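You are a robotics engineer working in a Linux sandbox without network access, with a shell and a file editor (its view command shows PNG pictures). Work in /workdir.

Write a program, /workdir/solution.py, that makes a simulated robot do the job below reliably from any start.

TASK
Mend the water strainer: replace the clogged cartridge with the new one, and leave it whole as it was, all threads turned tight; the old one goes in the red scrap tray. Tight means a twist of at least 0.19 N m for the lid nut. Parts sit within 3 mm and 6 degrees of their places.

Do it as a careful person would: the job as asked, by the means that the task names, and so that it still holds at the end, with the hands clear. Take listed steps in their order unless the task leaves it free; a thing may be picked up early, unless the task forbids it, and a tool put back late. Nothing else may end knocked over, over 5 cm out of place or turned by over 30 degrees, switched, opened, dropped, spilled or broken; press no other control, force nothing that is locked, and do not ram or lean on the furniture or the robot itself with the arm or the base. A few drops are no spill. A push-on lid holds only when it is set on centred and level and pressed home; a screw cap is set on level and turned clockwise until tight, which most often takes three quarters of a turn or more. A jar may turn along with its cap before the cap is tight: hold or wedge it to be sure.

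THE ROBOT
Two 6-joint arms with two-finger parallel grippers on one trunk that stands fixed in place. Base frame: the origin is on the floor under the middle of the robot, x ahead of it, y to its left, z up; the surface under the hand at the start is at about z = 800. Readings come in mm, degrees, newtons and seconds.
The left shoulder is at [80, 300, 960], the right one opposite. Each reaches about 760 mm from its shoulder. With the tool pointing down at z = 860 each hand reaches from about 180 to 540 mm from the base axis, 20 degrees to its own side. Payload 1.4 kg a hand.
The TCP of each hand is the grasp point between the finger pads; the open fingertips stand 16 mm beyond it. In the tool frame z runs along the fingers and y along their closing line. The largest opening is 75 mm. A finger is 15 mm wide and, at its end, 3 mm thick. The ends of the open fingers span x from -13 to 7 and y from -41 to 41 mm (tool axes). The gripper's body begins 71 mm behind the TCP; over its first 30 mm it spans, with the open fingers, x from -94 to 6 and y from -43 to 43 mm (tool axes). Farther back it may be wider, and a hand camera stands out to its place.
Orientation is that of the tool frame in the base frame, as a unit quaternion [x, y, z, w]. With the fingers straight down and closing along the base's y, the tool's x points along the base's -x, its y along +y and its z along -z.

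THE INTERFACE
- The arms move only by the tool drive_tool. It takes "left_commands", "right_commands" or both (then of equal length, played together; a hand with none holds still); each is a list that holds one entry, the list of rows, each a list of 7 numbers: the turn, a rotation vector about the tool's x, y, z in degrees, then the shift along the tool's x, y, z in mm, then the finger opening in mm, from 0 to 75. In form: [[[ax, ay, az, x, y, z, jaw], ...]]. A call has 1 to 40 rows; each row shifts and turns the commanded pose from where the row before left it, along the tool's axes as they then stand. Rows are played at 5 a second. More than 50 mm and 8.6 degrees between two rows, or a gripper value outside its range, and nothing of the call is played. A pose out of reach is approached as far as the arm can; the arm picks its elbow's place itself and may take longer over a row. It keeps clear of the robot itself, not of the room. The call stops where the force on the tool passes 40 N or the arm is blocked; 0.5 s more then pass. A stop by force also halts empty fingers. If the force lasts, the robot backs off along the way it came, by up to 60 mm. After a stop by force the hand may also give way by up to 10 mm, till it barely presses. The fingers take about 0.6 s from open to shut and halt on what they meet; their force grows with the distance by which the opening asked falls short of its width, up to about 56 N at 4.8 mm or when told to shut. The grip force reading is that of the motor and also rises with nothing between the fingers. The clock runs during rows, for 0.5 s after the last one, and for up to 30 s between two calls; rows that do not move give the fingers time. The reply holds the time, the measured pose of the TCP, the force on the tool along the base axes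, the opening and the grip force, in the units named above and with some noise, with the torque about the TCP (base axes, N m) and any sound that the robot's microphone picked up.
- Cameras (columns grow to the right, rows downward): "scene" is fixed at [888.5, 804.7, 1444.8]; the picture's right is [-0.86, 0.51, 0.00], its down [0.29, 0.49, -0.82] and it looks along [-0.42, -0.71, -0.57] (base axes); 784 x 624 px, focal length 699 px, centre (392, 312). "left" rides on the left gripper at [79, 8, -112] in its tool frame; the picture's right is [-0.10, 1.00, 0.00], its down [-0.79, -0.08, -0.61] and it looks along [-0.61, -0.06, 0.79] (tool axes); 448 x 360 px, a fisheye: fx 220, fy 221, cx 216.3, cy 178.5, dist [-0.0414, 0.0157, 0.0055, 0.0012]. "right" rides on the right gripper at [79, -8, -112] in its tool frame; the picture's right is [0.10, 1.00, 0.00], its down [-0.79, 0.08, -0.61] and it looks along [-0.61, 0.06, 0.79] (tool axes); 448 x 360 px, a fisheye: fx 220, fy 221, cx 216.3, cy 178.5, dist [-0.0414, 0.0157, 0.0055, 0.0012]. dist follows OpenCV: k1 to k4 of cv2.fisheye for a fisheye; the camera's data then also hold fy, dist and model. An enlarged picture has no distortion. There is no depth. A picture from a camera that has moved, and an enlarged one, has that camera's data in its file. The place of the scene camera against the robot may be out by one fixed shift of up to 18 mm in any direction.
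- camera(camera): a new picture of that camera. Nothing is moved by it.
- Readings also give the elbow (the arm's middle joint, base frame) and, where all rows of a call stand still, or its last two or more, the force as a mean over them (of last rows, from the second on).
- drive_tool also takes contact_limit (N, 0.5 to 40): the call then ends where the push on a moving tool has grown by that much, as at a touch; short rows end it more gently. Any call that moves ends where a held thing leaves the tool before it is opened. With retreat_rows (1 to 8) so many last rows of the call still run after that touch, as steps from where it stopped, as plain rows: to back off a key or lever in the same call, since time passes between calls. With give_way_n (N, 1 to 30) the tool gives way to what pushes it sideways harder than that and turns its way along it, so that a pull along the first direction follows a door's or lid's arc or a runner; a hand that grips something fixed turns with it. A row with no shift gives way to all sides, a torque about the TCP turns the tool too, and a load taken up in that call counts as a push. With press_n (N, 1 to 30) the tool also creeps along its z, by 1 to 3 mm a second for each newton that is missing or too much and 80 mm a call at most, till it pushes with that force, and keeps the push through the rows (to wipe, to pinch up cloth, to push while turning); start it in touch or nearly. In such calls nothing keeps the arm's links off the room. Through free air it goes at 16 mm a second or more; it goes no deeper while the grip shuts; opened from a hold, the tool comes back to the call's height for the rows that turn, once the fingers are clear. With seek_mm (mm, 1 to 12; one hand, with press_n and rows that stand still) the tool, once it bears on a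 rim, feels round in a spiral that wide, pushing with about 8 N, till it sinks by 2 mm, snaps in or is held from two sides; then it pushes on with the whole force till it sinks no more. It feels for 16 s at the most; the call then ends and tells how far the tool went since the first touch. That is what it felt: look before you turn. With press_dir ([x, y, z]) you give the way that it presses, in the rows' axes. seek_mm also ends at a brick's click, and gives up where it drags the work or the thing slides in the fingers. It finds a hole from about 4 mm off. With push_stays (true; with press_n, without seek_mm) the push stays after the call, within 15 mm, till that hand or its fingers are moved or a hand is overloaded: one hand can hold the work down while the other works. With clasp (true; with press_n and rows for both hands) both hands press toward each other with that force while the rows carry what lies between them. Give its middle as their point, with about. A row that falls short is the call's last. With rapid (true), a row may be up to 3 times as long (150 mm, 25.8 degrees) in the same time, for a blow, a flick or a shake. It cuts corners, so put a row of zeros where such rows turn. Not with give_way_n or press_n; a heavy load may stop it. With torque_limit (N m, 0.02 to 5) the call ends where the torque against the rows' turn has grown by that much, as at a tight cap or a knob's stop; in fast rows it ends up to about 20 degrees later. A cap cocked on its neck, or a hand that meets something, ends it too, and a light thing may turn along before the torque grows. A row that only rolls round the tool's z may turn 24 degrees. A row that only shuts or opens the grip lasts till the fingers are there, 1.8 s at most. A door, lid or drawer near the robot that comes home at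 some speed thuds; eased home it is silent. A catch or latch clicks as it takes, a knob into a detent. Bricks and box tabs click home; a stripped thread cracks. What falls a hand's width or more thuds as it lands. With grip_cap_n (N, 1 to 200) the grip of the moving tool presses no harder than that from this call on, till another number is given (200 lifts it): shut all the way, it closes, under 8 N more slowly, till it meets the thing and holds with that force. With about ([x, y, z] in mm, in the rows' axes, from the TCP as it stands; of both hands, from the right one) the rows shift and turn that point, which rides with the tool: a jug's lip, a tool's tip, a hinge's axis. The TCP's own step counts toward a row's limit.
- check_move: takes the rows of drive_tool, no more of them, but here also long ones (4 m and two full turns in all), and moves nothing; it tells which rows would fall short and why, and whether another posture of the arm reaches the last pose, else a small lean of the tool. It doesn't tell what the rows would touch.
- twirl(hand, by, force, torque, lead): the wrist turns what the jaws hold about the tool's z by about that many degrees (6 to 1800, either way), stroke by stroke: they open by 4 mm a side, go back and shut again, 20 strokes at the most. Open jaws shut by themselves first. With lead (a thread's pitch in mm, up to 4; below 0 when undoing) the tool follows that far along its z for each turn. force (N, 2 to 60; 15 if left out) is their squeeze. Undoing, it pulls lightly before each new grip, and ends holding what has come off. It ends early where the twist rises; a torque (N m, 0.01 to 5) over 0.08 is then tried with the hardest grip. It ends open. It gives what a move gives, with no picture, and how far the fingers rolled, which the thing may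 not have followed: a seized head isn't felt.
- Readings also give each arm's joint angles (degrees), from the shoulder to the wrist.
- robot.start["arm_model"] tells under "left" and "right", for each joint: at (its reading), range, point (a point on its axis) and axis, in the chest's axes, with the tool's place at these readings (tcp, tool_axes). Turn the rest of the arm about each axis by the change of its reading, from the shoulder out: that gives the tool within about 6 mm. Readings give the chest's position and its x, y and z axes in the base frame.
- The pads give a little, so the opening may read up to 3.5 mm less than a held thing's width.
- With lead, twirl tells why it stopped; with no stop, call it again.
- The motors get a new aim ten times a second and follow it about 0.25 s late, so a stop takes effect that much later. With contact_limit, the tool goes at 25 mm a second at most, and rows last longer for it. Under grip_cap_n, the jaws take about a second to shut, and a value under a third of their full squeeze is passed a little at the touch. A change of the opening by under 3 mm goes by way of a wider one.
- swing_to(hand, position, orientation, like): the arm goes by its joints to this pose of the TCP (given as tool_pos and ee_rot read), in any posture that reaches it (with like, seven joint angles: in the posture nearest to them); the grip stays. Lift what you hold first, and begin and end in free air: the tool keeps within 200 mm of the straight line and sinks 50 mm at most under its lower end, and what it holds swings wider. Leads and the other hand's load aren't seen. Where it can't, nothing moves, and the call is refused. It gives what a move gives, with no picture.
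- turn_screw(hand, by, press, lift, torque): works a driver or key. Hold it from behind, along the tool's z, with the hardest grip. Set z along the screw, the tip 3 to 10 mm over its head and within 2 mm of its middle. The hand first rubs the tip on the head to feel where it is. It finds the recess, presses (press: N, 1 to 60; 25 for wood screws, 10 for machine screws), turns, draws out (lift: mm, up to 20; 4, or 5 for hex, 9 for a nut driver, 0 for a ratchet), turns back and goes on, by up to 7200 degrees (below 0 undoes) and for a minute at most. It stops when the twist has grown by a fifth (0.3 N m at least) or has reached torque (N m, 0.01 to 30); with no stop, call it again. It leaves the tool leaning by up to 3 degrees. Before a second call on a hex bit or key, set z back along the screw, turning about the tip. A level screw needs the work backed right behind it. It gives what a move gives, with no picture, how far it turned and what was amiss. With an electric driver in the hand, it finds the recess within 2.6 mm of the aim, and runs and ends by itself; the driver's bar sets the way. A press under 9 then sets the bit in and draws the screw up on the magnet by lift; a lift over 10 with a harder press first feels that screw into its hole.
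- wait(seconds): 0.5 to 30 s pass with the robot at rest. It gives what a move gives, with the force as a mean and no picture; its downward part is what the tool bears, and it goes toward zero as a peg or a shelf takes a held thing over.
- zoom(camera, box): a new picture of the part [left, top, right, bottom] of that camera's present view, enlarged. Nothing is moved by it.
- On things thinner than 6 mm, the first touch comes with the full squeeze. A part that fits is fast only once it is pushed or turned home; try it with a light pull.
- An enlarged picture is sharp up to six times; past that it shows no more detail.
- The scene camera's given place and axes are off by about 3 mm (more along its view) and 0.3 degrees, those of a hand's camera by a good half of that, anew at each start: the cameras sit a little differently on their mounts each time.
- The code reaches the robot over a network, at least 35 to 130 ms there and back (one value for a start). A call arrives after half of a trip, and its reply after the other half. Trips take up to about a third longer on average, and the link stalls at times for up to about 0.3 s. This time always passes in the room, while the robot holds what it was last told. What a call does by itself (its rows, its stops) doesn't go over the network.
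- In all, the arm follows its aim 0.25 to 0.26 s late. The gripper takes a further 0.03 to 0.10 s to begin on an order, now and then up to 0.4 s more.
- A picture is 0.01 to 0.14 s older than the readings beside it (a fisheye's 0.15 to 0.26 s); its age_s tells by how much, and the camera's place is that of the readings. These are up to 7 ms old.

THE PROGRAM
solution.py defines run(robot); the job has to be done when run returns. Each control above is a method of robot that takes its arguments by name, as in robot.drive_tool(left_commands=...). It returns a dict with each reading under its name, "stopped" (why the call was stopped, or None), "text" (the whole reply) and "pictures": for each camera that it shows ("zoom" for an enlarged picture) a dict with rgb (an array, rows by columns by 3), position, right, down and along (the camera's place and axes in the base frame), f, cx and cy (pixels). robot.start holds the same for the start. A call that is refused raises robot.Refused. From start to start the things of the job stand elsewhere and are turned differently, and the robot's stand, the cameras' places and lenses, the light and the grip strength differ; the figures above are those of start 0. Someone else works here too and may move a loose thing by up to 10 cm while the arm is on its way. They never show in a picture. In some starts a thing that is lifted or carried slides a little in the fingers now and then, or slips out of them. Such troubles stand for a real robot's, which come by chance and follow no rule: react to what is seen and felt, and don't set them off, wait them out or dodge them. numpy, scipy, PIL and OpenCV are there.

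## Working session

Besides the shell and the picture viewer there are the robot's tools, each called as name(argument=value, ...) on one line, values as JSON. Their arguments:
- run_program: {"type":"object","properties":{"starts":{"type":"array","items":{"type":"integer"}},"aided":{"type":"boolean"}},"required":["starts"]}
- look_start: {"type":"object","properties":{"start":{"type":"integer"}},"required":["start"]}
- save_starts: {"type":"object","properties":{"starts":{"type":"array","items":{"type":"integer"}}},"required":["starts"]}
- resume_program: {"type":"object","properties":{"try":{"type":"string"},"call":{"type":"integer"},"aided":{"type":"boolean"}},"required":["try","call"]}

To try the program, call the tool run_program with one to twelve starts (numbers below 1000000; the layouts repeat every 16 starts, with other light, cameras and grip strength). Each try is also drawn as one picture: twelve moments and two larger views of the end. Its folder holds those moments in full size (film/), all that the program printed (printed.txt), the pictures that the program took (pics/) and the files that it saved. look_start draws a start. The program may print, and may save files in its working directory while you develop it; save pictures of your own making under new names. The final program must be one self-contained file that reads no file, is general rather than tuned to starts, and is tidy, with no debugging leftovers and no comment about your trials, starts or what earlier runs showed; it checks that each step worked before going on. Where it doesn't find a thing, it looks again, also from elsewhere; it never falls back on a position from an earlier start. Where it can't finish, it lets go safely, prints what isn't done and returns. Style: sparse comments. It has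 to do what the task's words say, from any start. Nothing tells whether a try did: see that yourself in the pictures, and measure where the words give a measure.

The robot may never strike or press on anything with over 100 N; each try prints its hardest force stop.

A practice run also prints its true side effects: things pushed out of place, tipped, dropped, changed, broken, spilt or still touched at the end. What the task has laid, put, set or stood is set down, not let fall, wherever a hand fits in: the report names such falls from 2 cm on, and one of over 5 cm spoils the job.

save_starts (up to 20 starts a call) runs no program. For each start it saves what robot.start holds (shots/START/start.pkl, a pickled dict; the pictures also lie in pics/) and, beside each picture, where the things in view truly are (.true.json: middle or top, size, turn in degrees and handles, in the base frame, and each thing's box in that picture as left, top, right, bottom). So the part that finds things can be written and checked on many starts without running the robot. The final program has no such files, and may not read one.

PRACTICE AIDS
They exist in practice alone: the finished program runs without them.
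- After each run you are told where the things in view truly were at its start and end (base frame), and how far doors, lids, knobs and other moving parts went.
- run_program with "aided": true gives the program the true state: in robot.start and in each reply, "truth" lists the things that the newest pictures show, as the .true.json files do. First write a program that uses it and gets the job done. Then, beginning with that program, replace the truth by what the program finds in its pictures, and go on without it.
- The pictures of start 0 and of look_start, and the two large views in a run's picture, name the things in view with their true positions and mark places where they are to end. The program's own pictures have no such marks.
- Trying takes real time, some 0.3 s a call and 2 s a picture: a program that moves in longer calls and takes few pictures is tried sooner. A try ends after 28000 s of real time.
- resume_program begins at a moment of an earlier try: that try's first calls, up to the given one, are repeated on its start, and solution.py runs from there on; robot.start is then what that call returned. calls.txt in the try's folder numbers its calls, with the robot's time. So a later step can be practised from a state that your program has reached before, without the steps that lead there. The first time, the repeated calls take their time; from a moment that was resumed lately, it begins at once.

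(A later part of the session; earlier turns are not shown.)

```bash
cd /workdir && cat src/c_arm.py src/dev.py src/e_all.py
```

```text
# ---------------------------------------------------------------- one arm

FRICTION = np.array([.3, 1.1, 1.05, .85, .55, .65])
PLAY = np.array([.16, .05, .05, .09, .14, .07])
HEAVY = np.array([0, 1, 1, 0, 0, 0], bool)
ELBOW_UP = np.array([0, 35, 70, 65, 90, 0.0])


class Arm:
    """Moves a hand to true poses, allowing for the joints' friction, play and offsets."""

    def __init__(self, robot, side):
        self.robot, self.side = robot, side
        self.chain = Chain(robot.start, side)
        self.shoulder = self.chain.points[0]
        self.bias, self.slack, self.mount = np.zeros(6), np.zeros(6), np.zeros(3)
        self.lag = {1: FRICTION.copy(), -1: -FRICTION}
        self.q = self.chain.q0.copy()
        self.take(robot.start)
        self.aim, self.anchor, self.command, self.in_step = self.q.copy(), self.q.copy(), self.read, True
        self.sag, self.sightings = 0, []
        self.jaw = min(self.width, 75.0)
        self.lens = View(robot.start['pictures'][side], inv(self.read))
        self.camera_error(robot.start['pictures'][side])

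    def take(self, reply):
        def get(name):
            return reply[f'{self.side}_{name}']
        self.reply = reply
        self.read = pose(get('tool_pos'), Rotation.from_quat(get('ee_rot')).as_matrix())
        joints = np.array(get('joint angles'))[Chain.MOVING]
        q = self.chain.inverse(self.read, joints)
        q = joints if q is None else q
        self.slack = np.clip(self.slack + q - self.q, -PLAY, PLAY)
        self.q, self.width = q, get('grip_width')
        self.force = np.array(reply.get(f'{self.side}_mean force', get('ft_force')))
        self.torque = np.array(get('ft_torque'))

    @property
    def T(self):
        return self.chain.forward(self.q + self.bias - self.slack)

    @property
    def pinch(self):
        return carry(self.T, PINCH)

    @property
    def frame(self):
        """The hand's pose as its camera has it."""
        return self.T @ pose(self.mount)

    def levers(self, point, q=None):
        """How a point riding on the hand shifts and turns for a degree of each joint."""
        T, J = self.chain.forward((self.q if q is None else q) + self.bias, True)
        return np.vstack([J[:3] + np.radians(np.cross(J[3:].T, point - T[:3, 3])).T, J[3:]])

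    def heading(self, point):
        return np.degrees(np.arctan2(point[1] - self.shoulder[1], point[0] - self.shoulder[0]))

    def joints_for(self, T, seed=None):
        """The readings at which the hand truly has this pose, or None."""
        if seed is None:
            heading, seed = self.heading(T[:3, 3]), ELBOW_UP.copy()
            seed[[0, 5]] = np.array([heading, wrap(heading + 180 - yaw_of(T))]) * np.sign(self.chain.axes[0][2])
        q = self.chain.inverse(T, seed + self.bias)
        return None if q is None else q - self.bias

    def room(self, q):
        """Degrees left to the nearest limit."""
        if q is None:
            return -99.0
        return min((q - self.chain.low).min(), (self.chain.high - q).min(), (q[2] - 20) / 2)

    def within_reach(self, T, room=6):
        """The pose, drawn toward the shoulder as far as is needed to keep the elbow bent."""
        inward = -2 * yawed(self.heading(T[:3, 3]))[:, 0]
        for k in range(80):
            if self.room(self.joints_for(shifted(T, k * inward))) > room:
                return shifted(T, k * inward)
        raise Trouble('a pose is out of reach')

    def route(self, path):
        qs = [self.q]
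        for T in path:
            qs.append(self.joints_for(T, qs[-1]))
            if self.room(qs[-1]) < -2:
                raise Trouble('a pose is out of reach')
        return qs[1:]

    def lead(self, q, way=np.zeros(6)):
        """The aim that brings the joints to q when they move this way; an idle shoulder and elbow keep their place."""
        lag = np.select([way > 0, way < 0], [self.lag[1], self.lag[-1]], (self.lag[1] + self.lag[-1]) / 2)
        aim = np.where(HEAVY & (way == 0), self.anchor, q) + lag + self.droop(q)
        return np.clip(aim, self.chain.low + .3, self.chain.high - .3)

    def droop(self, q):
        return self.sag * self.levers(carry(self.chain.forward(q + self.bias), PINCH), q)[2] if self.sag else 0

    def play(self, aims, still=0, jaw=None, **options):
        """Sends the aims as rows, rounded here so that the commanded pose stays known, and then rows that stand still."""
        self.jaw = self.jaw if jaw is None else jaw
        rows, command = [], self.command
        for aim in aims:
            for T in line(command, self.chain.forward(aim), 45, 25 if options.get('rapid') else 8.4):
                step = inv(command) @ T
                turn, shift = rotvec(step[:3, :3]).round(2), step[:3, 3].round(1)
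                rows.append([*turn, *shift])
                command = command @ pose(shift, rot(turn))
        rows = [[float(v) for v in (*row, self.jaw)] for row in rows + [[0] * 6] * still]
        in_step, self.in_step = self.in_step, False
        t0, q0 = NOW[0], self.q  # DEV
        for k in range(0, len(rows), 40):
            self.take(self.robot.drive_tool(**{f'{self.side}_commands': [rows[k:k + 40]]}, **options))
            if self.reply['stopped'] or 'out of reach' in self.reply['text']:
                log('STOP', self.reply['stopped'], self.reply['text'][:300], self.reply['text'][-300:])  # DEV
                self.aim, self.anchor, self.command = self.q.copy(), self.q.copy(), self.read
                raise Trouble('a move was stopped')
        self.aim, self.command, self.in_step = aims[-1], command, in_step
        note(self, q0, aims, t0, options)  # DEV
        if NOW[0] - t0 > len(rows) * .2 + 2.2: log('   SLOW', len(rows), '%.1f' % (NOW[0] - t0), self.q)  # DEV

    def drive(self, qs, still=3, learn=True, **options):
        """Runs through these joint readings, each aim leading by the friction of its joint."""
        way, run, last, aims = np.zeros(6), np.zeros(6), self.q.copy(), []
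        for q in qs:
            moved = np.abs(q - last) > .2
            new = np.where(moved, np.sign(q - last), way)
            run = np.where(new == way, run, 0) + np.abs(q - last) * moved
            way, last = new, np.where(moved, q, last)
            aims.append(self.lead(q + way * PLAY, way))
        self.play(aims, still, **options)
        self.anchor = np.where(way == 0, self.anchor, self.q)
        self.slack = np.where(run > 1.2, way * PLAY, self.slack)
        if learn and still > 1:
            for s in (1, -1):
                k = (way == s) & (run > 1.2)
                self.lag[s][k] += .3 * np.clip(self.aim - self.q - self.droop(self.q) - self.lag[s], -.8, .8)[k]

    def move(self, *poses, step=20.0, **options):
        path = [self.T]
        for T in poses:
            path += line(path[-1], T, step)
        self.drive(self.route(path[1:]), **options)

    def swivel(self, path, press=0, draw=0, **options):
        """Turns the hand about a pinch point with the wrist; the shoulder may press, or draw up toward the end."""
        q, qs, free = self.q.copy(), [], [0, 3, 4, 5]
        kept = np.eye(6)[[0, 1, 3, 5]]
        kept[2, 3:] = yawed(self.heading(self.pinch))[:, 0]
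        up = np.eye(6)[1] / self.levers(self.pinch)[2, 1]
        for k, T in enumerate(path):
            q += up * draw / 8 * (k >= len(path) - 8)
            for _ in range(3):
                now = self.chain.forward(q + self.bias)
                point = carry(now, PINCH)
                error = np.r_[carry(T, PINCH) - point, gap(now, T)[3:]]
                q[free] += np.linalg.solve(kept @ self.levers(point, q)[:, free], kept @ error)
            qs.append(q - up * press)
        self.drive(qs, **options)

    def dip(self, depth, tries=4):
        """Lowers the hand on a known arc by the shoulder alone, pushing a little harder while it falls short."""
        down = -np.eye(6)[1] / self.levers(self.pinch)[2, 1]
        goal, way = self.pinch[2] - depth, np.sign(depth)
        for k in range(tries):
            left = self.pinch[2] - goal + way * 3 * k
            self.drive([self.q + down * left * f for f in np.linspace(0, 1, int(abs(left) / 3) + 2)[1:]], learn=False)
            if way * (self.pinch[2] - goal) < 1.8:
                return

    def nudge(self, point, error):
        """Shifts a point on the hand by a small (x, y) or (x, y, turn) with the wrist alone."""
        n, before = len(error), self.q
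        d = np.zeros(6)
        d[3:3 + n] = np.linalg.solve(self.levers(point)[[0, 1, 5][:n], 3:3 + n], error)
        way = np.sign(d) * (np.abs(d) > [9, 9, 9, .05, .05, .2])
        d = np.where(way == 0, 0, d + way * PLAY - self.slack)
        push = self.lead(before + d, way)
        self.play([push] * 4 + [self.lead(before + d)])
        for s in (1, -1):
            stuck = s * (self.q - before) < np.minimum(.2, .4 * np.abs(d))
            change = np.where(stuck, s * .25, .4 * (before + d - self.q))
            self.lag[s] = np.clip(self.lag[s] + change * (way == s), s * FRICTION - .8, s * FRICTION + .8)
        log('   nudge', d[3:] * 10, (self.q - before) * 10, self.lag[1][3:] * 10, self.lag[-1][3:] * 10)  # DEV

    def rest(self, jaw=None, rows=1):
        """Stops pushing: the aim goes to where the arm is."""
        self.play([self.lead(self.q)], rows - 1, jaw)

    def resync(self):
        """After a stop the commanded pose is unknown; a swing to the present pose sets it anew."""
        q, read = self.q, self.read
        self.take(self.robot.swing_to(hand=self.side, position=read[:3, 3].tolist(),
                                      orientation=Rotation.from_matrix(read[:3, :3]).as_quat().tolist(),
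                                      like=self.reply[f'{self.side}_joint angles']))
        self.aim, self.anchor, self.command, self.in_step = q, self.q.copy(), read, True

    def camera_error(self, data):
        """The part of the camera's given place that does not ride with the hand, fitted over all its pictures."""
        self.sightings.append(np.c_[np.eye(3), self.read[:3, :3], data['position'] - self.read[:3, 3]])
        rows = np.vstack(self.sightings)
        weights = np.ones(len(rows))
        for _ in range(3):
            A = np.vstack([rows * weights[:, None], .2 * np.eye(3, 7)])
            x = np.linalg.lstsq(A[:, :6], A[:, 6], rcond=None)[0]
            weights = 1 / np.hypot(1, (rows[:, :6] @ x - rows[:, 6]) / .4)
        if np.abs(rows[-3:, :6] @ x - rows[-3:, 6]).max() > .7: log('   MOVING', rows[-3:, :6] @ x - rows[-3:, 6], x)  # DEV
        return x[:3]

    def look(self, points=None):
        """A picture from the hand, enlarged on the points if any are given."""
        if points is not None:
            u = self.lens.project(carry(inv(self.T), points))
            h, w = self.lens.mask.shape
            half = np.clip(np.ptp(u, axis=0).max() / 2 + 4, 32, 115)
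            x, y = np.clip((u.min(0) + u.max(0)) / 2, [half + 40, half], [w - 40 - half, h - half])
            box = [int(v) for v in (x - half, y - half, x + half, y + half)]
            data = self.robot.zoom(camera=self.side, box=box)['pictures']['zoom']
        else:
            data = self.robot.camera(camera=self.side)['pictures'][self.side]
        view = View(data, self.frame @ inv(self.read) @ pose(-self.camera_error(data)))
        view.cover_fingers(self.T, self.width)
        return view


class Whereabouts:
    """Kalman filter for each arm's joint offsets and camera mount, and the strainer's x, y and heading."""

    def __init__(self, arms):
        self.arms, self.x = arms, np.array([420, 0, -90.0])
        self.P = np.diag([0] * 6 + [1.2] * 3 + [0] * 6 + [1.2] * 3 + [200, 200, 90.0]) ** 2
        for k, arm in enumerate(arms):
            spread = inv(arm.chain.forward(ELBOW_UP, True)[1]) @ np.diag([6, 6, 4, 3, 3, 3.0])
            self.P[9 * k:9 * k + 6, 9 * k:9 * k + 6] = spread @ spread.T

    @property
    def T(self):
        return pose([*self.x[:2], TABLE], yawed(self.x[2]))

    def loosen(self, mm):
        self.P[18:, 18:] += np.diag([mm, mm, .7 * mm]) ** 2

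    def update(self, arm, fit):
        """Takes in the strainer's pose as a picture from this arm gave it."""
        k = 9 * self.arms.index(arm)
        in_hand = inv(arm.frame) @ fit.T
        self.P[k:k + 6, k:k + 6] += np.diag([.1, .07, .07, .1, .1, .1]) ** 2
        prior, shift = np.r_[np.concatenate([np.r_[a.bias, a.mount] for a in self.arms]), self.x], np.zeros(21)
        for step in range(5):
            seen = arm.frame @ in_hand
            H = np.zeros((6, 21))
            H[:, k:k + 6] = -arm.levers(seen[:3, 3])
            H[:3, k + 6:k + 9] = -arm.T[:3, :3]
            H[[0, 1, 5], [18, 19, 20]] = 1
            weight = inv(H @ self.P @ H.T + fit.spread + .01 * np.eye(6))
            off = np.r_[seen[:3, 3] - self.T[:3, 3], rotvec(seen[:3, :3] @ yawed(-yaw_of(seen)))[:2],
                        wrap(yaw_of(seen) - self.x[2])] + H @ shift
            if step == 0 and off @ weight @ off > 30:
                log('   gate', off, off @ weight @ off)  # DEV
                self.loosen(np.abs(off[[0, 1, 5]]).max() * 2)
                self.P[k:k + 6, k:k + 6] += np.eye(6) * (np.abs(off[2:5]).max() / 5) ** 2
                continue
            gain = self.P @ H.T @ weight
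            shift = gain @ off
            first, second = self.arms
            first.bias, first.mount, second.bias, second.mount, self.x = np.split(prior + shift, [6, 9, 15, 18])
        self.P -= gain @ H @ self.P

# ---- development hooks
import pickle, os, time
np.set_printoptions(linewidth=200, suppress=True, precision=1)
_out = open('out.txt', 'w', buffering=1); _n = [0]; CALLS = [0]; TRUTH = {}; NOW = [0]
def log(*a): print('[%d|%.0f]' % (CALLS[0], NOW[0]), *a, file=_out)
def shot(tag, view, *fits):
    im = view.rgb.copy()
    cs, _ = cv2.findContours(view.mask, cv2.RETR_LIST, cv2.CHAIN_APPROX_SIMPLE); cv2.drawContours(im, cs, -1, (0, 255, 255), 1)
    for f in fits:
        for u, h in zip(f.u, f.hits):
            if np.abs(u).max() < 3000: cv2.circle(im, (int(u[0] * 16 - 8), int(u[1] * 16 - 8)), 9, (0, 255, 0) if h > .4 else (255, 0, 0), -1, cv2.LINE_AA, 4)
    cv2.putText(im, '%d %s ' % (CALLS[0], tag) + ' '.join('%.2f' % f.score for f in fits), (5, 18), 0, .6, (255, 255, 0), 2)
    os.makedirs('dbg', exist_ok=True); _n[0] += 1
    cv2.imwrite('dbg/%03d_%d_%s.jpg' % (_n[0], CALLS[0], tag), im[..., ::-1], [cv2.IMWRITE_JPEG_QUALITY, 92])
    d = {k: v for k, v in view.__dict__.items() if k != 'layers'}
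    pickle.dump((d, [f.T for f in fits], dict(TRUTH)), open('dbg/%03d_%d_%s.pkl' % (_n[0], CALLS[0], tag), 'wb'))
class Spy:
    def __init__(s, robot): s._r = robot; s.start = robot.start; s.Refused = robot.Refused; s.note(robot.start)
    def note(s, r):
        NOW[0] = r.get('t', NOW[0])
        if 'truth' in r:
            nuts = [o for o in r['truth'] if o['name'] == 'lid nut']
            TRUTH.update({o['name']: o for o in r['truth']}); TRUTH['nuts'] = nuts
    def __getattr__(s, name):
        def call(**k):
            r = getattr(s._r, name)(**k); CALLS[0] += 1; s.note(r)
            for l in r.get('text', '').split('\n'):
                if any(w in l for w in ('sound', 'thud', 'crack', 'click')): log('SOUND', l[:150])
            return r
        return call
def tr(*names):
    out = []
    for n in names:
        for o in (TRUTH.get('nuts', []) if n == 'nuts' else [TRUTH[k] for k in TRUTH if n in k and k != 'nuts' and 'centre' in TRUTH[k]]):
            out.append('%s %s y%d t%d' % (o['name'][-8:], [int(v) for v in o['centre']], o['yaw'], o['tilt']))
    return ' | '.join(out)
import traceback
def tb(): return ' < '.join('%s:%d' % (f.name, f.lineno) for f in traceback.extract_tb(__import__('sys').exc_info()[2])[:0:-1])
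def nut_truth(job, nut):
    c = job.seat(nut)[:3, 3]; n = TRUTH.get('nuts')
    if not n: return ''
    o = min(n, key=lambda o: np.hypot(*(o['centre'][:2] - c[:2]))); return '%s y%d t%d' % ([int(v) for v in o['centre']], o['yaw'], o['tilt'])
def barepic(job, bare, T, part):
    im = np.dstack([bare * 120] * 3).astype(np.uint8)
    im[distance_from(job.strainer.T, (100, 26)) <= 0] = (0, 200, 255)
    for o in job.parts:
        if o.T is not None: im[distance_from(o.T, o.size) <= 0] = (255, 255, 255)
    im[distance_from(T, part.size) <= 0] = (0, 255, 0)
    os.makedirs('dbg', exist_ok=True); _n[0] += 1; cv2.imwrite('dbg/%03d_%d_map.jpg' % (_n[0], CALLS[0]), im[::-1, ::-1])
_notes = open('notes.pkl', 'wb')
def note(arm, q0, aims, t0, options):
    who = [f.name for f in traceback.extract_stack()[-6:-2]]
    pickle.dump(dict(call=CALLS[0], t0=t0, t=NOW[0], side=arm.side, q0=q0, aims=np.array(aims), q=arm.q, force=arm.force, torque=arm.torque, width=arm.width, jaw=arm.jaw, options=options, who=who, up=arm.lag[1].copy(), down=arm.lag[-1].copy(), joints=arm.reply[arm.side + '_joint angles'], read=arm.read), _notes); _notes.flush()
def dev_steps(job, steps): return steps
```

```bash
cd /workdir && (python3 mock.py 12 > /tmp/m12.txt 2>&1 &) ; SLIP=1 python3 mock.py 9 > /tmp/m9.txt 2>&1; sleep 15; tail -5 /tmp/m12.txt /tmp/m9.txt; grep -E "TROUBLE|LOST|FOUND|STOP|mended|Stopped" /tmp/mock/12/out.txt /tmp/mock/9/out.txt | cut -c1-220
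```

```text
/tmp/mock/9/out.txt:[135|239] STOP left the tool  
/tmp/mock/9/out.txt:[135|239] TROUBLE Trouble('a move was stopped') play:628 < drive:642 < move:654 < travel:940 < park:1301 < take_off_nut:1509 < <lambda>:885
/tmp/mock/9/out.txt:[135|239] LOST a nut [ 413.4 -192.6  876.4] 
/tmp/mock/9/out.txt:[177|286] STOP left the tool  
/tmp/mock/9/out.txt:[177|286] TROUBLE Trouble('a move was stopped') play:628 < drive:642 < move:654 < travel:940 < scrap_old:1543
/tmp/mock/9/out.txt:[177|286] LOST the old cartridge [428.1 168.4 875.9] 
/tmp/mock/9/out.txt:[189|295] FOUND the new cartridge [ 459.3 -132.4  802.4] -0 
/tmp/mock/9/out.txt:[218|325] FOUND the lid [ 373.8 -402.   800.9] -29 
/tmp/mock/9/out.txt:[229|336] STOP left the tool  
/tmp/mock/9/out.txt:[229|336] TROUBLE Trouble('a move was stopped') play:628 < drive:642 < move:654 < travel:940 < hover:1038 < insert:1344 < fit_lid:1566
/tmp/mock/9/out.txt:[229|336] LOST the lid [ 379.5 -346.2  889.6] 
/tmp/mock/9/out.txt:[273|383] FOUND a nut [ 356.8 -189.1  801.1] -0 
/tmp/mock/9/out.txt:[363|524] FOUND a nut [336.6 -89.5 800.8] 0 tail: option used in invalid context -- 5
```

```bash
cd /workdir && tail -n 4 /tmp/m12.txt; tail -n 4 /tmp/m9.txt; tail -n 3 /tmp/mock/12/out.txt | cut -c1-200
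```

```text
The strainer is mended.
12 t 664 calls 418 leaflet 99 {-1: [np.float64(-1.0), np.float64(-28.388886832346174)], 1: [np.float64(1.0), np.float64(-28.410611338579656)]} {'lid': [0.0, -0.0, 42.0], 'old': [14.0, -2.0, 4.0], 'new': [0.0, -0.0, 8.0], 1: [56.0, -0.0, 50.0], -1: [-56.0, 0.0, 50.0]} troubles 0
MOVE -1 195
SLIP lid 228
The strainer is mended.
9 t 665 calls 451 leaflet 36 {-1: [np.float64(-1.0), np.float64(-28.417325167637358)], 1: [np.float64(1.0), np.float64(-28.438483885219824)]} {'lid': [0.0, 0.0, 42.0], 'old': [29.0, 19.0, 4.0], 'new': [0.0, 0.0, 8.0], 1: [56.0, 0.0, 50.0], -1: [-56.0, 0.0, 50.0]} troubles 3
[416|660]    sight 0.94 [-1.6  2.2 -1.1 -0.2  0.1  0.3] [-1.3  0.3  1.1] [ 471.2   17.2 -123.9]
[416|660]    seated a nut 0.93 [-0.5  1.7 -2.2 -0.7 -0.6  0. ] 0
[418|664] end 
```

```bash
cd /workdir && cat src/a_geom.py src/b_vision.py
```

```text
import cv2
import numpy as np
from scipy.ndimage import map_coordinates
from scipy.spatial.transform import Rotation

TABLE = 800.0
UP = np.array([0, 0, 1.0])


class Trouble(Exception):
    """A step that could not be done."""


# ---------------------------------------------------------------- geometry

def rot(v):
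    return cv2.Rodrigues(np.radians(np.asarray(v, float)))[0]


def rotvec(R):
    return Rotation.from_matrix(R).as_rotvec(degrees=True)


def yawed(angle):
    return rot([0, 0, angle])


def yaw_of(R):
    return np.degrees(np.arctan2(R[1, 0], R[0, 0]))


def tilt_of(R):
    return np.degrees(np.arccos(np.clip(R[2, 2], -1, 1)))


def wrap(angle, period=360):
    return (angle + period / 2) % period - period / 2


def pose(p=(0, 0, 0), R=np.eye(3)):
    T = np.eye(4)
    T[:3, :3], T[:3, 3] = R, p
    return T


def upright(point, yaw=0):
    """The pose of a thing that stands on the bench below the point."""
    return pose([point[0], point[1], TABLE], yawed(yaw))


def carry(T, points):
    return np.asarray(points, float) @ T[:3, :3].T + T[:3, 3]


def shifted(T, d):
    return pose(T[:3, 3] + d, T[:3, :3])


def raised(T, dz):
    return shifted(T, UP * dz)


def gap(A, B):
    """The shift and turn, in base axes, that take pose A to pose B."""
    return np.r_[B[:3, 3] - A[:3, 3], rotvec(B[:3, :3] @ A[:3, :3].T)]


def line(A, B, step=20.0, turn=6.0):
    d = gap(A, B)
    n = int(max(1, np.ceil(np.linalg.norm(d[:3]) / step), np.ceil(np.linalg.norm(d[3:]) / turn)))
    return [pose(A[:3, 3] + d[:3] * k / n, rot(d[3:] * k / n) @ A[:3, :3]) for k in range(1, n + 1)]


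PINCH = np.array([0, 0, 10.0])


def hand_pose(point, yaw, lean):
    """Fingers down at `point`, their tips leaning toward the heading `yaw`."""
    R = yawed(yaw) @ rot([0, -lean, 0]) @ np.diag([-1.0, 1, -1])
    return pose(np.asarray(point, float) - R @ PINCH, R)


inv = np.linalg.inv


class Chain:
    """The six moving joints of one arm."""
    MOVING = [0, 1, 3, 4, 5, 6]

    def __init__(self, start, side):
        model = start['arm_model'][side]
        chest = pose(start['chest position'], np.array(start['chest axes']).T)
        self.q0 = np.array(model['at'])[self.MOVING]
        self.low, self.high = np.array(model['range'])[self.MOVING].T
        self.points = carry(chest, np.array(model['point'])[self.MOVING])
        axes = np.array(model['axis'])[self.MOVING] @ chest[:3, :3].T
        self.axes = axes / np.linalg.norm(axes, axis=1)[:, None]
        tool = Rotation.from_matrix(chest[:3, :3] @ np.array(model['tool_axes']).T).as_matrix()
        self.tool = pose(carry(chest, model['tcp']), tool)

    def forward(self, q, jacobian=False):
        R, t, axes, points = np.eye(3), np.zeros(3), [], []
        for axis, point, angle in zip(self.axes, self.points, q - self.q0):
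            axes.append(R @ axis)
            points.append(R @ point + t)
            R = R @ rot(axis * angle)
            t = points[-1] - R @ point
        T = pose(t, R) @ self.tool
        if not jacobian:
            return T
        return T, np.vstack([np.radians(np.cross(axes, T[:3, 3] - points)).T, np.transpose(axes)])

    def inverse(self, T, q):
        for _ in range(30):
            now, J = self.forward(q, True)
            e = gap(now, T)
            if np.abs(e).max() < .01:
                return q
            d = np.linalg.solve(J.T @ J + 1e-3 * np.eye(6), J.T @ e)
            q = q + d * min(1, 25 / np.abs(d).max())
            q[2] = max(q[2], 13.0)
        return None


# ---------------------------------------------------------------- pictures

LIGHT, BRASS, RED, BLUE, BROWN = range(5)
CELL = 2.5
GRID = np.dstack(np.meshgrid(np.arange(150, 660, CELL), np.arange(-640, 520, CELL), indexing='ij'))


class View:
    """One picture with its camera; `fix` takes the read frame to the estimated true one."""

    def __init__(self, data, fix=np.eye(4)):
        self.rgb = data['rgb']
        self.eye = carry(fix, data['position'])
        self.axes = np.array([data['right'], data['down'], data['along']]) @ fix[:3, :3].T
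        self.f = np.array([data['f'], data.get('fy', data['f'])])
        self.centre = np.array([data['cx'], data['cy']])
        self.dist = data.get('dist')
        self.mask = np.zeros(self.rgb.shape[:2], np.uint8)
        r, g, b = np.moveaxis(cv2.GaussianBlur(self.rgb.astype(np.float32), (0, 0), .7), -1, 0)
        total = r + g + b + 45
        hue = (g - b) / np.maximum(r - b, 1)
        brown = np.clip(1.6 - np.abs(hue - .39) / .13, 0, 1) * np.clip(((r - b) / total - .04) / .06, 0, 1)
        self.layers = [np.log(total), 3 * (r + .5 * g - 1.5 * b) / total,
                       1.5 * (2 * r - g - b) / total, 3 * (b - r) / total, .6 * brown]

    def project(self, points):
        c = (np.asarray(points, float) - self.eye) @ self.axes.T
        if self.dist is None:
            return self.centre + self.f * c[..., :2] / np.maximum(c[..., 2:], 1)
        r = np.linalg.norm(c[..., :2], axis=-1, keepdims=True) + 1e-9
        t = np.arctan2(r, c[..., 2:])
        t = t * (1 + sum(k * t ** (2 * i + 2) for i, k in enumerate(self.dist)))
        return self.centre + self.f * c[..., :2] * t / r

    def scale(self, points):
        """Pixels to a millimetre at these points."""
        d = np.asarray(points) - self.eye
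        return self.f[0] / np.maximum(d @ self.axes[2] if self.dist is None else np.linalg.norm(d, axis=-1), 30)

    def shows(self, u):
        h, w = self.mask.shape
        x, y = np.clip(u[..., 0], 0, w - 1).astype(int), np.clip(u[..., 1], 0, h - 1).astype(int)
        inside = self.dist is None or np.linalg.norm(u - self.centre, axis=-1) < .93 * self.f[0]
        return (x > 2) & (y > 2) & (x < w - 3) & (y < h - 3) & inside & (self.mask[y, x] == 0)

    def cover(self, points):
        u = np.clip(self.project(points), -5e3, 5e3)
        cv2.fillConvexPoly(self.mask, cv2.convexHull(np.int32(u)), 1)

    def cover_fingers(self, T, jaw):
        sections = [(17, (-7, 5), (-1.5, 4)), (-20, (-25, 8), (-1.5, 14)), (-60, (-70, 9), (-1.5, 34))]
        for s in (-1, 1):
            self.cover(carry(T, [[x, s * (jaw / 2 + y), z] for z, xs, ys in sections for x in xs for y in ys]))
        self.cover(carry(T, [[x, y, z] for x in (-90, -40, 8) for y in (-72, -36, 0, 36, 72) for z in (-62, -150)]))

    def plan(self, height):
        """The colour layers laid out over the bench at this height, and which cells are in sight."""
        u = self.project(np.dstack([GRID, np.full(GRID.shape[:2], TABLE + height)]))
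        return [sample(layer, u) for layer in self.layers], self.shows(u)

    def colour(self, points):
        u = self.project(points)
        u = u[self.shows(u)]
        return np.array([np.median(sample(layer, u)) if len(u) else np.nan for layer in self.layers])


def sample(layer, u):
    return map_coordinates(layer, [u[..., 1] - .5, u[..., 0] - .5], order=1, mode='nearest')


# ---------------------------------------------------------------- shapes and their edges
# A solid is an upright prism: middle x, y, half sizes, corner radius, foot and top.

def disc(x, r, z0, z1):
    return (x, 0, r, r, r, z0, z1)


def outline(solid, z, step):
    x, y, hx, hy, r = solid[:5]
    points, normals = [], []
    for k, (sx, sy) in enumerate([(1, 1), (-1, 1), (-1, -1), (1, -1)]):
        corner = np.array([x + sx * (hx - r), y + sy * (hy - r)])
        n = max(2, int(r * np.pi / 2 / step))
        a = (k + (np.arange(n) + .5) / n) * np.pi / 2
        normals.append(np.c_[np.cos(a), np.sin(a)])
        points.append(corner + r * normals[-1])
        out = np.array([np.cos((k + 1) * np.pi / 2), np.sin((k + 1) * np.pi / 2)])
        length = 2 * ((hy if k % 2 else hx) - r)
        n = int(length / step)
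        normals.append(np.tile(out, (n, 1)))
        points.append(corner + r * out + np.outer((np.arange(n) + .5) / max(n, 1) * length, [-out[1], out[0]]))
    points, normals = np.vstack(points), np.vstack(normals)
    return np.c_[points, np.full(len(points), z)], np.c_[normals, np.zeros(len(points))]


def hidden(points, eye, solids):
    d = eye - points
    d /= np.linalg.norm(d, axis=1)[:, None]
    Q = points[:, None] + d[:, None] * np.r_[1:12:1.0, 12:110:2.5][None, :, None]
    out = np.zeros(len(points), bool)
    for x, y, hx, hy, r, z0, z1 in solids:
        ax = np.maximum(np.abs(Q[..., 0] - x) - hx + r, 0)
        ay = np.maximum(np.abs(Q[..., 1] - y) - hy + r, 0)
        out |= ((np.hypot(ax, ay) < r - .05) & (Q[..., 2] > z0 + .05) & (Q[..., 2] < z1 - .05)).any(1)
    return out


class Edges:
    """Edge samples seen from `eye`: place, way out, way along, colour layer, and whether the inside is higher."""

    def __init__(self, eye, solids):
        self.eye, self.solids, self.rows = eye, list(solids), []

    def add(self, points, out, along, layer, sign):
        n = len(points)
        self.rows.append(np.c_[points, np.broadcast_to(out, (n, 3)), np.broadcast_to(along, (n, 3)),
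                               np.full(n, layer), np.full(n, sign)])

    def rim(self, solid, z, layer, sign, side='all', out=None, step=2.0):
        P, N = outline(solid, z, step)
        facing = ((self.eye - P) * N).sum(1) / np.linalg.norm(self.eye - P, axis=1)
        k = {'all': facing > -2, 'near': facing > .06, 'far': facing < -.02}[side]
        self.add(P[k], N[k] if out is None else out, np.cross(UP, N[k]), layer, sign)

    def flanks(self, solid, layer, sign, step=2.0):
        P, N = outline(solid, solid[5], .3 if solid[2] < 30 else 1)
        facing = ((self.eye - P) * N).sum(1)
        z = np.arange(solid[5] + step / 2, solid[6], step)
        for i in np.nonzero(facing * np.roll(facing, -1) < 0)[0]:
            self.add(np.c_[np.tile(P[i, :2], (len(z), 1)), z], N[i], UP, layer, sign)

    def silhouette(self, solid, layer, sign, step=2.0):
        self.rim(solid, solid[6], layer, sign, 'far', step=step)
        self.rim(solid, solid[5], layer, sign, 'near', -UP, step)
        self.flanks(solid, layer, sign, step)

    def visible(self):
        E = np.vstack(self.rows)
        return E[~hidden(E[:, :3] + .15 * E[:, 3:6], self.eye, self.solids)]


STUD_X, STUD_TOP, WELL_FLOOR, BODY_TOP, LID_TOP = 56.0, 61.0, 8.0, 42.0, 50.0
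BODY = (0, 0, 70, 25.9, 6, .6, BODY_TOP)
BARBS = [(s * 85, 0, 16, 10, 1, 11, 31) for s in (-1, 1)]


def lid_solids(z):
    return [(0, 0, 70, 26.1, 6, z, z + 7.8), disc(0, 22, z + 7.8, z + 24)]


def knurl(x, z):
    return disc(x, 12.2, z + 5.1, z + 15.05)


def strainer_shape(lid, tight, loose):
    """The body, with the lid if it is on and tight nuts at these x; loose nuts only hide what is behind them."""
    def edges(eye):
        e = Edges(eye, [BODY] + BARBS + [disc(x, 13.5, 54, 72) for x in loose])
        e.rim(BODY, BODY[5], BRASS, 1, 'near', -UP)
        e.flanks(BODY, BRASS, 1)
        if lid:
            e.solids += lid_solids(BODY_TOP)
            e.rim(BODY, BODY_TOP - .1, BRASS, 1, 'near', UP)
            e.rim(e.solids[-2], e.solids[-2][6], LIGHT, 1)
        else:
            e.solids += [disc(0, 16.5, BODY_TOP, 59)]
            e.rim(BODY, BODY_TOP - .2, BRASS, 1, 'far')
            e.rim(BODY, BODY_TOP - .3, LIGHT, 1, 'near')
            for s in (-1, 1):
                e.flanks(disc(s * STUD_X, 2.95, 50, 59), BRASS, -1, 1)
        for x in tight:
            e.solids.append(knurl(x, LID_TOP))
            e.silhouette(e.solids[-1], LIGHT, -1, 1.5)
        return e.visible()
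    return edges


def lid_shape(eye):
    e = Edges(eye, lid_solids(0))
    e.rim(e.solids[0], 7.8, LIGHT, 1)
    for s in (-1, 1):
        e.rim(disc(s * STUD_X, 3.7, 0, 8), 7.9, LIGHT, -1, step=.7)
    e.flanks(e.solids[1], LIGHT, 0)
    return e.visible()


def nut_shape(eye):
    e = Edges(eye, [knurl(0, 0)])
    e.silhouette(e.solids[0], LIGHT, -1, 1)
    e.rim(e.solids[0], 15.05, LIGHT, 1, 'near', step=1)
    e.rim(disc(0, 11.2, 0, 16), 16, LIGHT, -1, 'near', step=1)
    e.rim(disc(0, 3.2, 0, 16), 15.06, LIGHT, -1, step=.6)
    return e.visible()


def new_shape(eye):
    ring, pleats, cap = disc(0, 15.9, .6, 3), disc(0, 15.45, 3, 47), disc(0, 15.9, 47, 49.7)
    e = Edges(eye, [pleats, cap])
    e.rim(cap, cap[6], LIGHT, 1, 'far', step=.8)
    e.flanks(pleats, LIGHT, 0, 1.5)
    e.rim(disc(0, 15.3, 3, 47), 3.7, BLUE, -1, 'near', -UP, 1.5)
    e.rim(ring, ring[5], BLUE, 1, 'near', -UP, 1.5)
    return e.visible()


def old_shape(eye):
    e = Edges(eye, [disc(0, 15.6, .5, 49.7)])
    e.silhouette(e.solids[0], BROWN, 1, 1.2)
    return e.visible()


def tray_shape(eye):
    e = Edges(eye, [(0, 0, 60, 60, 9, .5, 29.5)])
    e.silhouette(e.solids[0], RED, 1)
    return e.visible()


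def corners(T, size, margin=0):
    hx, hy = size[0] + margin, size[1] + margin
    return carry(T, [[x, y, z] for x in (-hx, hx) for y in (-hy, hy) for z in (0, size[2])])


# ---------------------------------------------------------------- fitting a shape to a picture

def in_picture(view, E, T):
    P = carry(T, E[:, :3])
    u = view.project(P)
    along = view.project(P + .1 * E[:, 6:9] @ T[:3, :3].T) - u
    n = np.c_[along[:, 1], -along[:, 0]] / (np.linalg.norm(along, axis=1)[:, None] + 1e-9)
    out = view.project(P + .1 * E[:, 3:6] @ T[:3, :3].T) - u
    return P, u, n * np.sign((out * n).sum(1))[:, None]


def signed(values, sign):
    """Edge response with the expected polarity; sign 0 takes either."""
    return np.where(sign == 0, np.abs(values), values * sign)


def candidates(view, shape, T, reach, turns=(0,), lifts=(0,), step=2.5, keep=3):
    """The best poses on a grid round T, by the agreement of edge directions."""
    blur = max(1.0, .6 * step * view.scale(T[:3, 3]))
    fields = []
    for layer in view.layers:
        gy, gx = np.gradient(layer)
        fields.append(cv2.GaussianBlur(np.dstack([gx, gy]) / (np.hypot(gx, gy) + .05)[..., None], (0, 0), blur) * blur)
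    fields = np.array(fields)
    h, w = view.mask.shape
    g = step * np.arange(-int(reach / step), int(reach / step) + 1)
    shifts = np.array([[x, y, 0] for x in g for y in g])
    found = []
    for turn in turns:
        turned = pose(T[:3, 3], yawed(turn) @ T[:3, :3])
        E = shape(carry(inv(turned), view.eye))
        E = E[::1 + len(E) // 200]
        for dz in lifts:
            P, _, n = in_picture(view, E, raised(turned, dz))
            U = view.project(P[None] + shifts[:, None])
            G = fields[E[:, 9].astype(int), np.clip(U[..., 1], 0, h - 1).astype(int), np.clip(U[..., 0], 0, w - 1).astype(int)]
            score = (np.clip(signed(-(G * n).sum(-1), E[:, 10]), -.3, .8) * view.shows(U)).mean(1)
            found += [(score[i], shifted(turned, shifts[i] + UP * dz)) for i in np.argsort(-score)[:keep]]
    return [T for _, T in sorted(found, key=lambda f: -f[0])[:keep]]


class Fit:
    def __init__(self, T, score, spread):
        self.T, self.score, self.spread = T, score, spread


def refine(view, shape, T, prior, sigma, widths=(3, 2, 1.5, 1, .7, .5, .4, .4)):
    """Pulls the shape's edges onto the picture's; sigma says how far it may stray from the prior."""
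    stiffness = 1 / np.array(sigma, float) ** 2
    for k, width in enumerate(widths):
        if k % 3 == 0:
            E = shape(carry(inv(T), view.eye))
        P, u, n = in_picture(view, E, T)
        px = view.scale(P)
        w = np.maximum(width * px, 1.2)
        offsets = np.linspace(-2, 2, 33) * w[:, None]
        U = u[:, None] + offsets[..., None] * n[:, None]
        g = np.zeros(offsets.shape)
        for layer in set(E[:, 9].astype(int)):
            m = E[:, 9] == layer
            half = .75 * n[m, None]
            g[m] = sample(view.layers[layer], U[m] - half) - sample(view.layers[layer], U[m] + half)
        g = np.maximum(signed(g, E[:, 10:11]), 0)
        best = np.arange(len(g)), (g ** 2 * np.exp(-.5 * (offsets / w[:, None]) ** 2)).argmax(1)
        peak = g ** 3 * (np.abs(offsets - offsets[best][:, None]) <= np.maximum(1.5, w / 4)[:, None]) + 1e-12
        d = (peak * offsets).sum(1) / peak.sum(1)
        shown = view.shows(u)
        trust = shown * g[best] ** 2 / (g[best] ** 2 + .06 ** 2)
        moves = [np.broadcast_to(a, P.shape) for a in np.eye(3)] + [np.radians(np.cross(a, P - T[:3, 3])) for a in np.eye(3)]
        J = np.array([((view.project(P + .1 * m) - u) * n).sum(1) * 10 for m in moves]).T
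        pull, x = gap(T, prior), np.zeros(6)
        for _ in range(4):
            weight = trust / (1 + ((d - J @ x) / (.6 * w)) ** 2) / (3 * w) ** 2
            spread = inv(J.T @ (J * weight[:, None]) + np.diag(stiffness))
            x = spread @ (J.T @ (weight * d) + stiffness * pull)
        T = pose(T[:3, 3] + x[:3], rot(x[3:]) @ T[:3, :3])
    hits = trust * np.exp(-.5 * ((d - J @ x) / np.maximum(.5 * px, 1)) ** 2)
    fit = Fit(T, hits.sum() / max(shown.sum(), .4 * len(shown), 1), spread)
    fit.__dict__.update(u=u, hits=hits, res=(d - J @ x) / px, E=E, J=J, px=px, n=n, P=P, weight=weight)  # DEV
    return fit


def locate(view, shape, T, sigma, reach, turns=(0,), lifts=(0,), step=2.5):
    starts = candidates(view, shape, T, reach, turns, lifts, step) + [T]
    return max((refine(view, shape, S, T, sigma) for S in starts), key=lambda fit: fit.score)


# ---------------------------------------------------------------- searching the bench

def patches(mask, least):
    """Middles of the mask's connected patches of at least so many square millimetres, largest first."""
    mask = cv2.morphologyEx(mask.astype(np.uint8), cv2.MORPH_CLOSE, np.ones((5, 5)))
    n, labels = cv2.connectedComponents(mask)
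    cells = sorted((GRID[labels == k] for k in range(1, n)), key=len, reverse=True)
    return [c.mean(0) for c in cells if len(c) * CELL ** 2 >= least]


def brass_patches(view):
    layers, shown = view.plan(22)
    return patches(shown & (layers[BRASS] > .45) & (layers[RED] < .75 * layers[BRASS]), 500)


def red_patches(view):
    layers, shown = view.plan(20)
    return patches(shown & (layers[RED] > .75) & (layers[RED] > .8 * layers[BRASS]), 3000)


def round_tops(view, height, radius, layer, sign, keep=6):
    """Places where a level disc of this radius stands out at this height, best first."""
    layers, shown = view.plan(height)
    slopes = np.gradient(cv2.GaussianBlur(layers[layer], (0, 0), .7))
    n = int(radius / CELL) + 3
    d = np.mgrid[-n:n + 1, -n:n + 1] * CELL
    r = np.hypot(*d) + 1e-6
    ring = np.exp(-.5 * ((r - radius) / 2.0) ** 2)
    score = sum(cv2.filter2D(g * shown / (np.hypot(*slopes) + .06), -1, -sign * ring * way / r / ring.sum())
                for g, way in zip(slopes, d))
    peaks = (score == cv2.dilate(score, np.ones((11, 11)))) & (score > .15)
    return list(GRID[peaks][np.argsort(-score[peaks])][:keep])


def bare_bench(view):
    """Cells that show the bench's own dark blue."""
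    layers, shown = view.plan(0)
    light, blue = (cv2.medianBlur(layers[k], 5) for k in (LIGHT, BLUE))
    bench = shown & (blue > .15) & (np.abs(GRID[..., 0] - 400) < 150)
    if bench.sum() < 500:
        return np.zeros_like(shown)
    return shown & (blue > .5 * np.median(blue[bench])) & (light < np.median(light[bench]) + .6)


def in_the_way(view, cells):
    """Those of the cells that show a thing, which has sharp edges, rather than the bench or its sheen."""
    layers, shown = view.plan(0)
    square = np.ones((5, 5))
    light, blue = (cv2.morphologyEx(cv2.medianBlur(layers[k], 3), cv2.MORPH_GRADIENT, square[:3, :3]) for k in (LIGHT, BLUE))
    edged = cv2.dilate(np.uint8(cells & shown & ((light > .45) | (blue > .25))), square)
    return cv2.morphologyEx(edged & (cells & shown & ~bare_bench(view)), cv2.MORPH_OPEN, square[:4, :4]) > 0


def distance_from(T, size, points=GRID):
    """How far points on the bench lie from a thing's footprint."""
    return np.linalg.norm(np.maximum(np.abs((points - T[:2, 3]) @ yawed(yaw_of(T))[:2, :2]) - size[:2], 0), axis=-1)


def nut_guesses(view, last):
    return [upright(p) for p in round_tops(view, 15, 12, LIGHT, -1)]


def new_guesses(view, last):
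    return [upright(p) for p in round_tops(view, 51, 16, LIGHT, 1)]


def old_guesses(view, last):
    return [upright(p) for p in round_tops(view, 50, 16, BROWN, 1)]


def tray_guesses(view, last):
    return [upright(p) for p in red_patches(view)]


def lid_guesses(view, last):
    return candidates(view, lid_shape, upright(last[:3, 3], yaw_of(last)), 125, range(-90, 90, 12), step=5)
```

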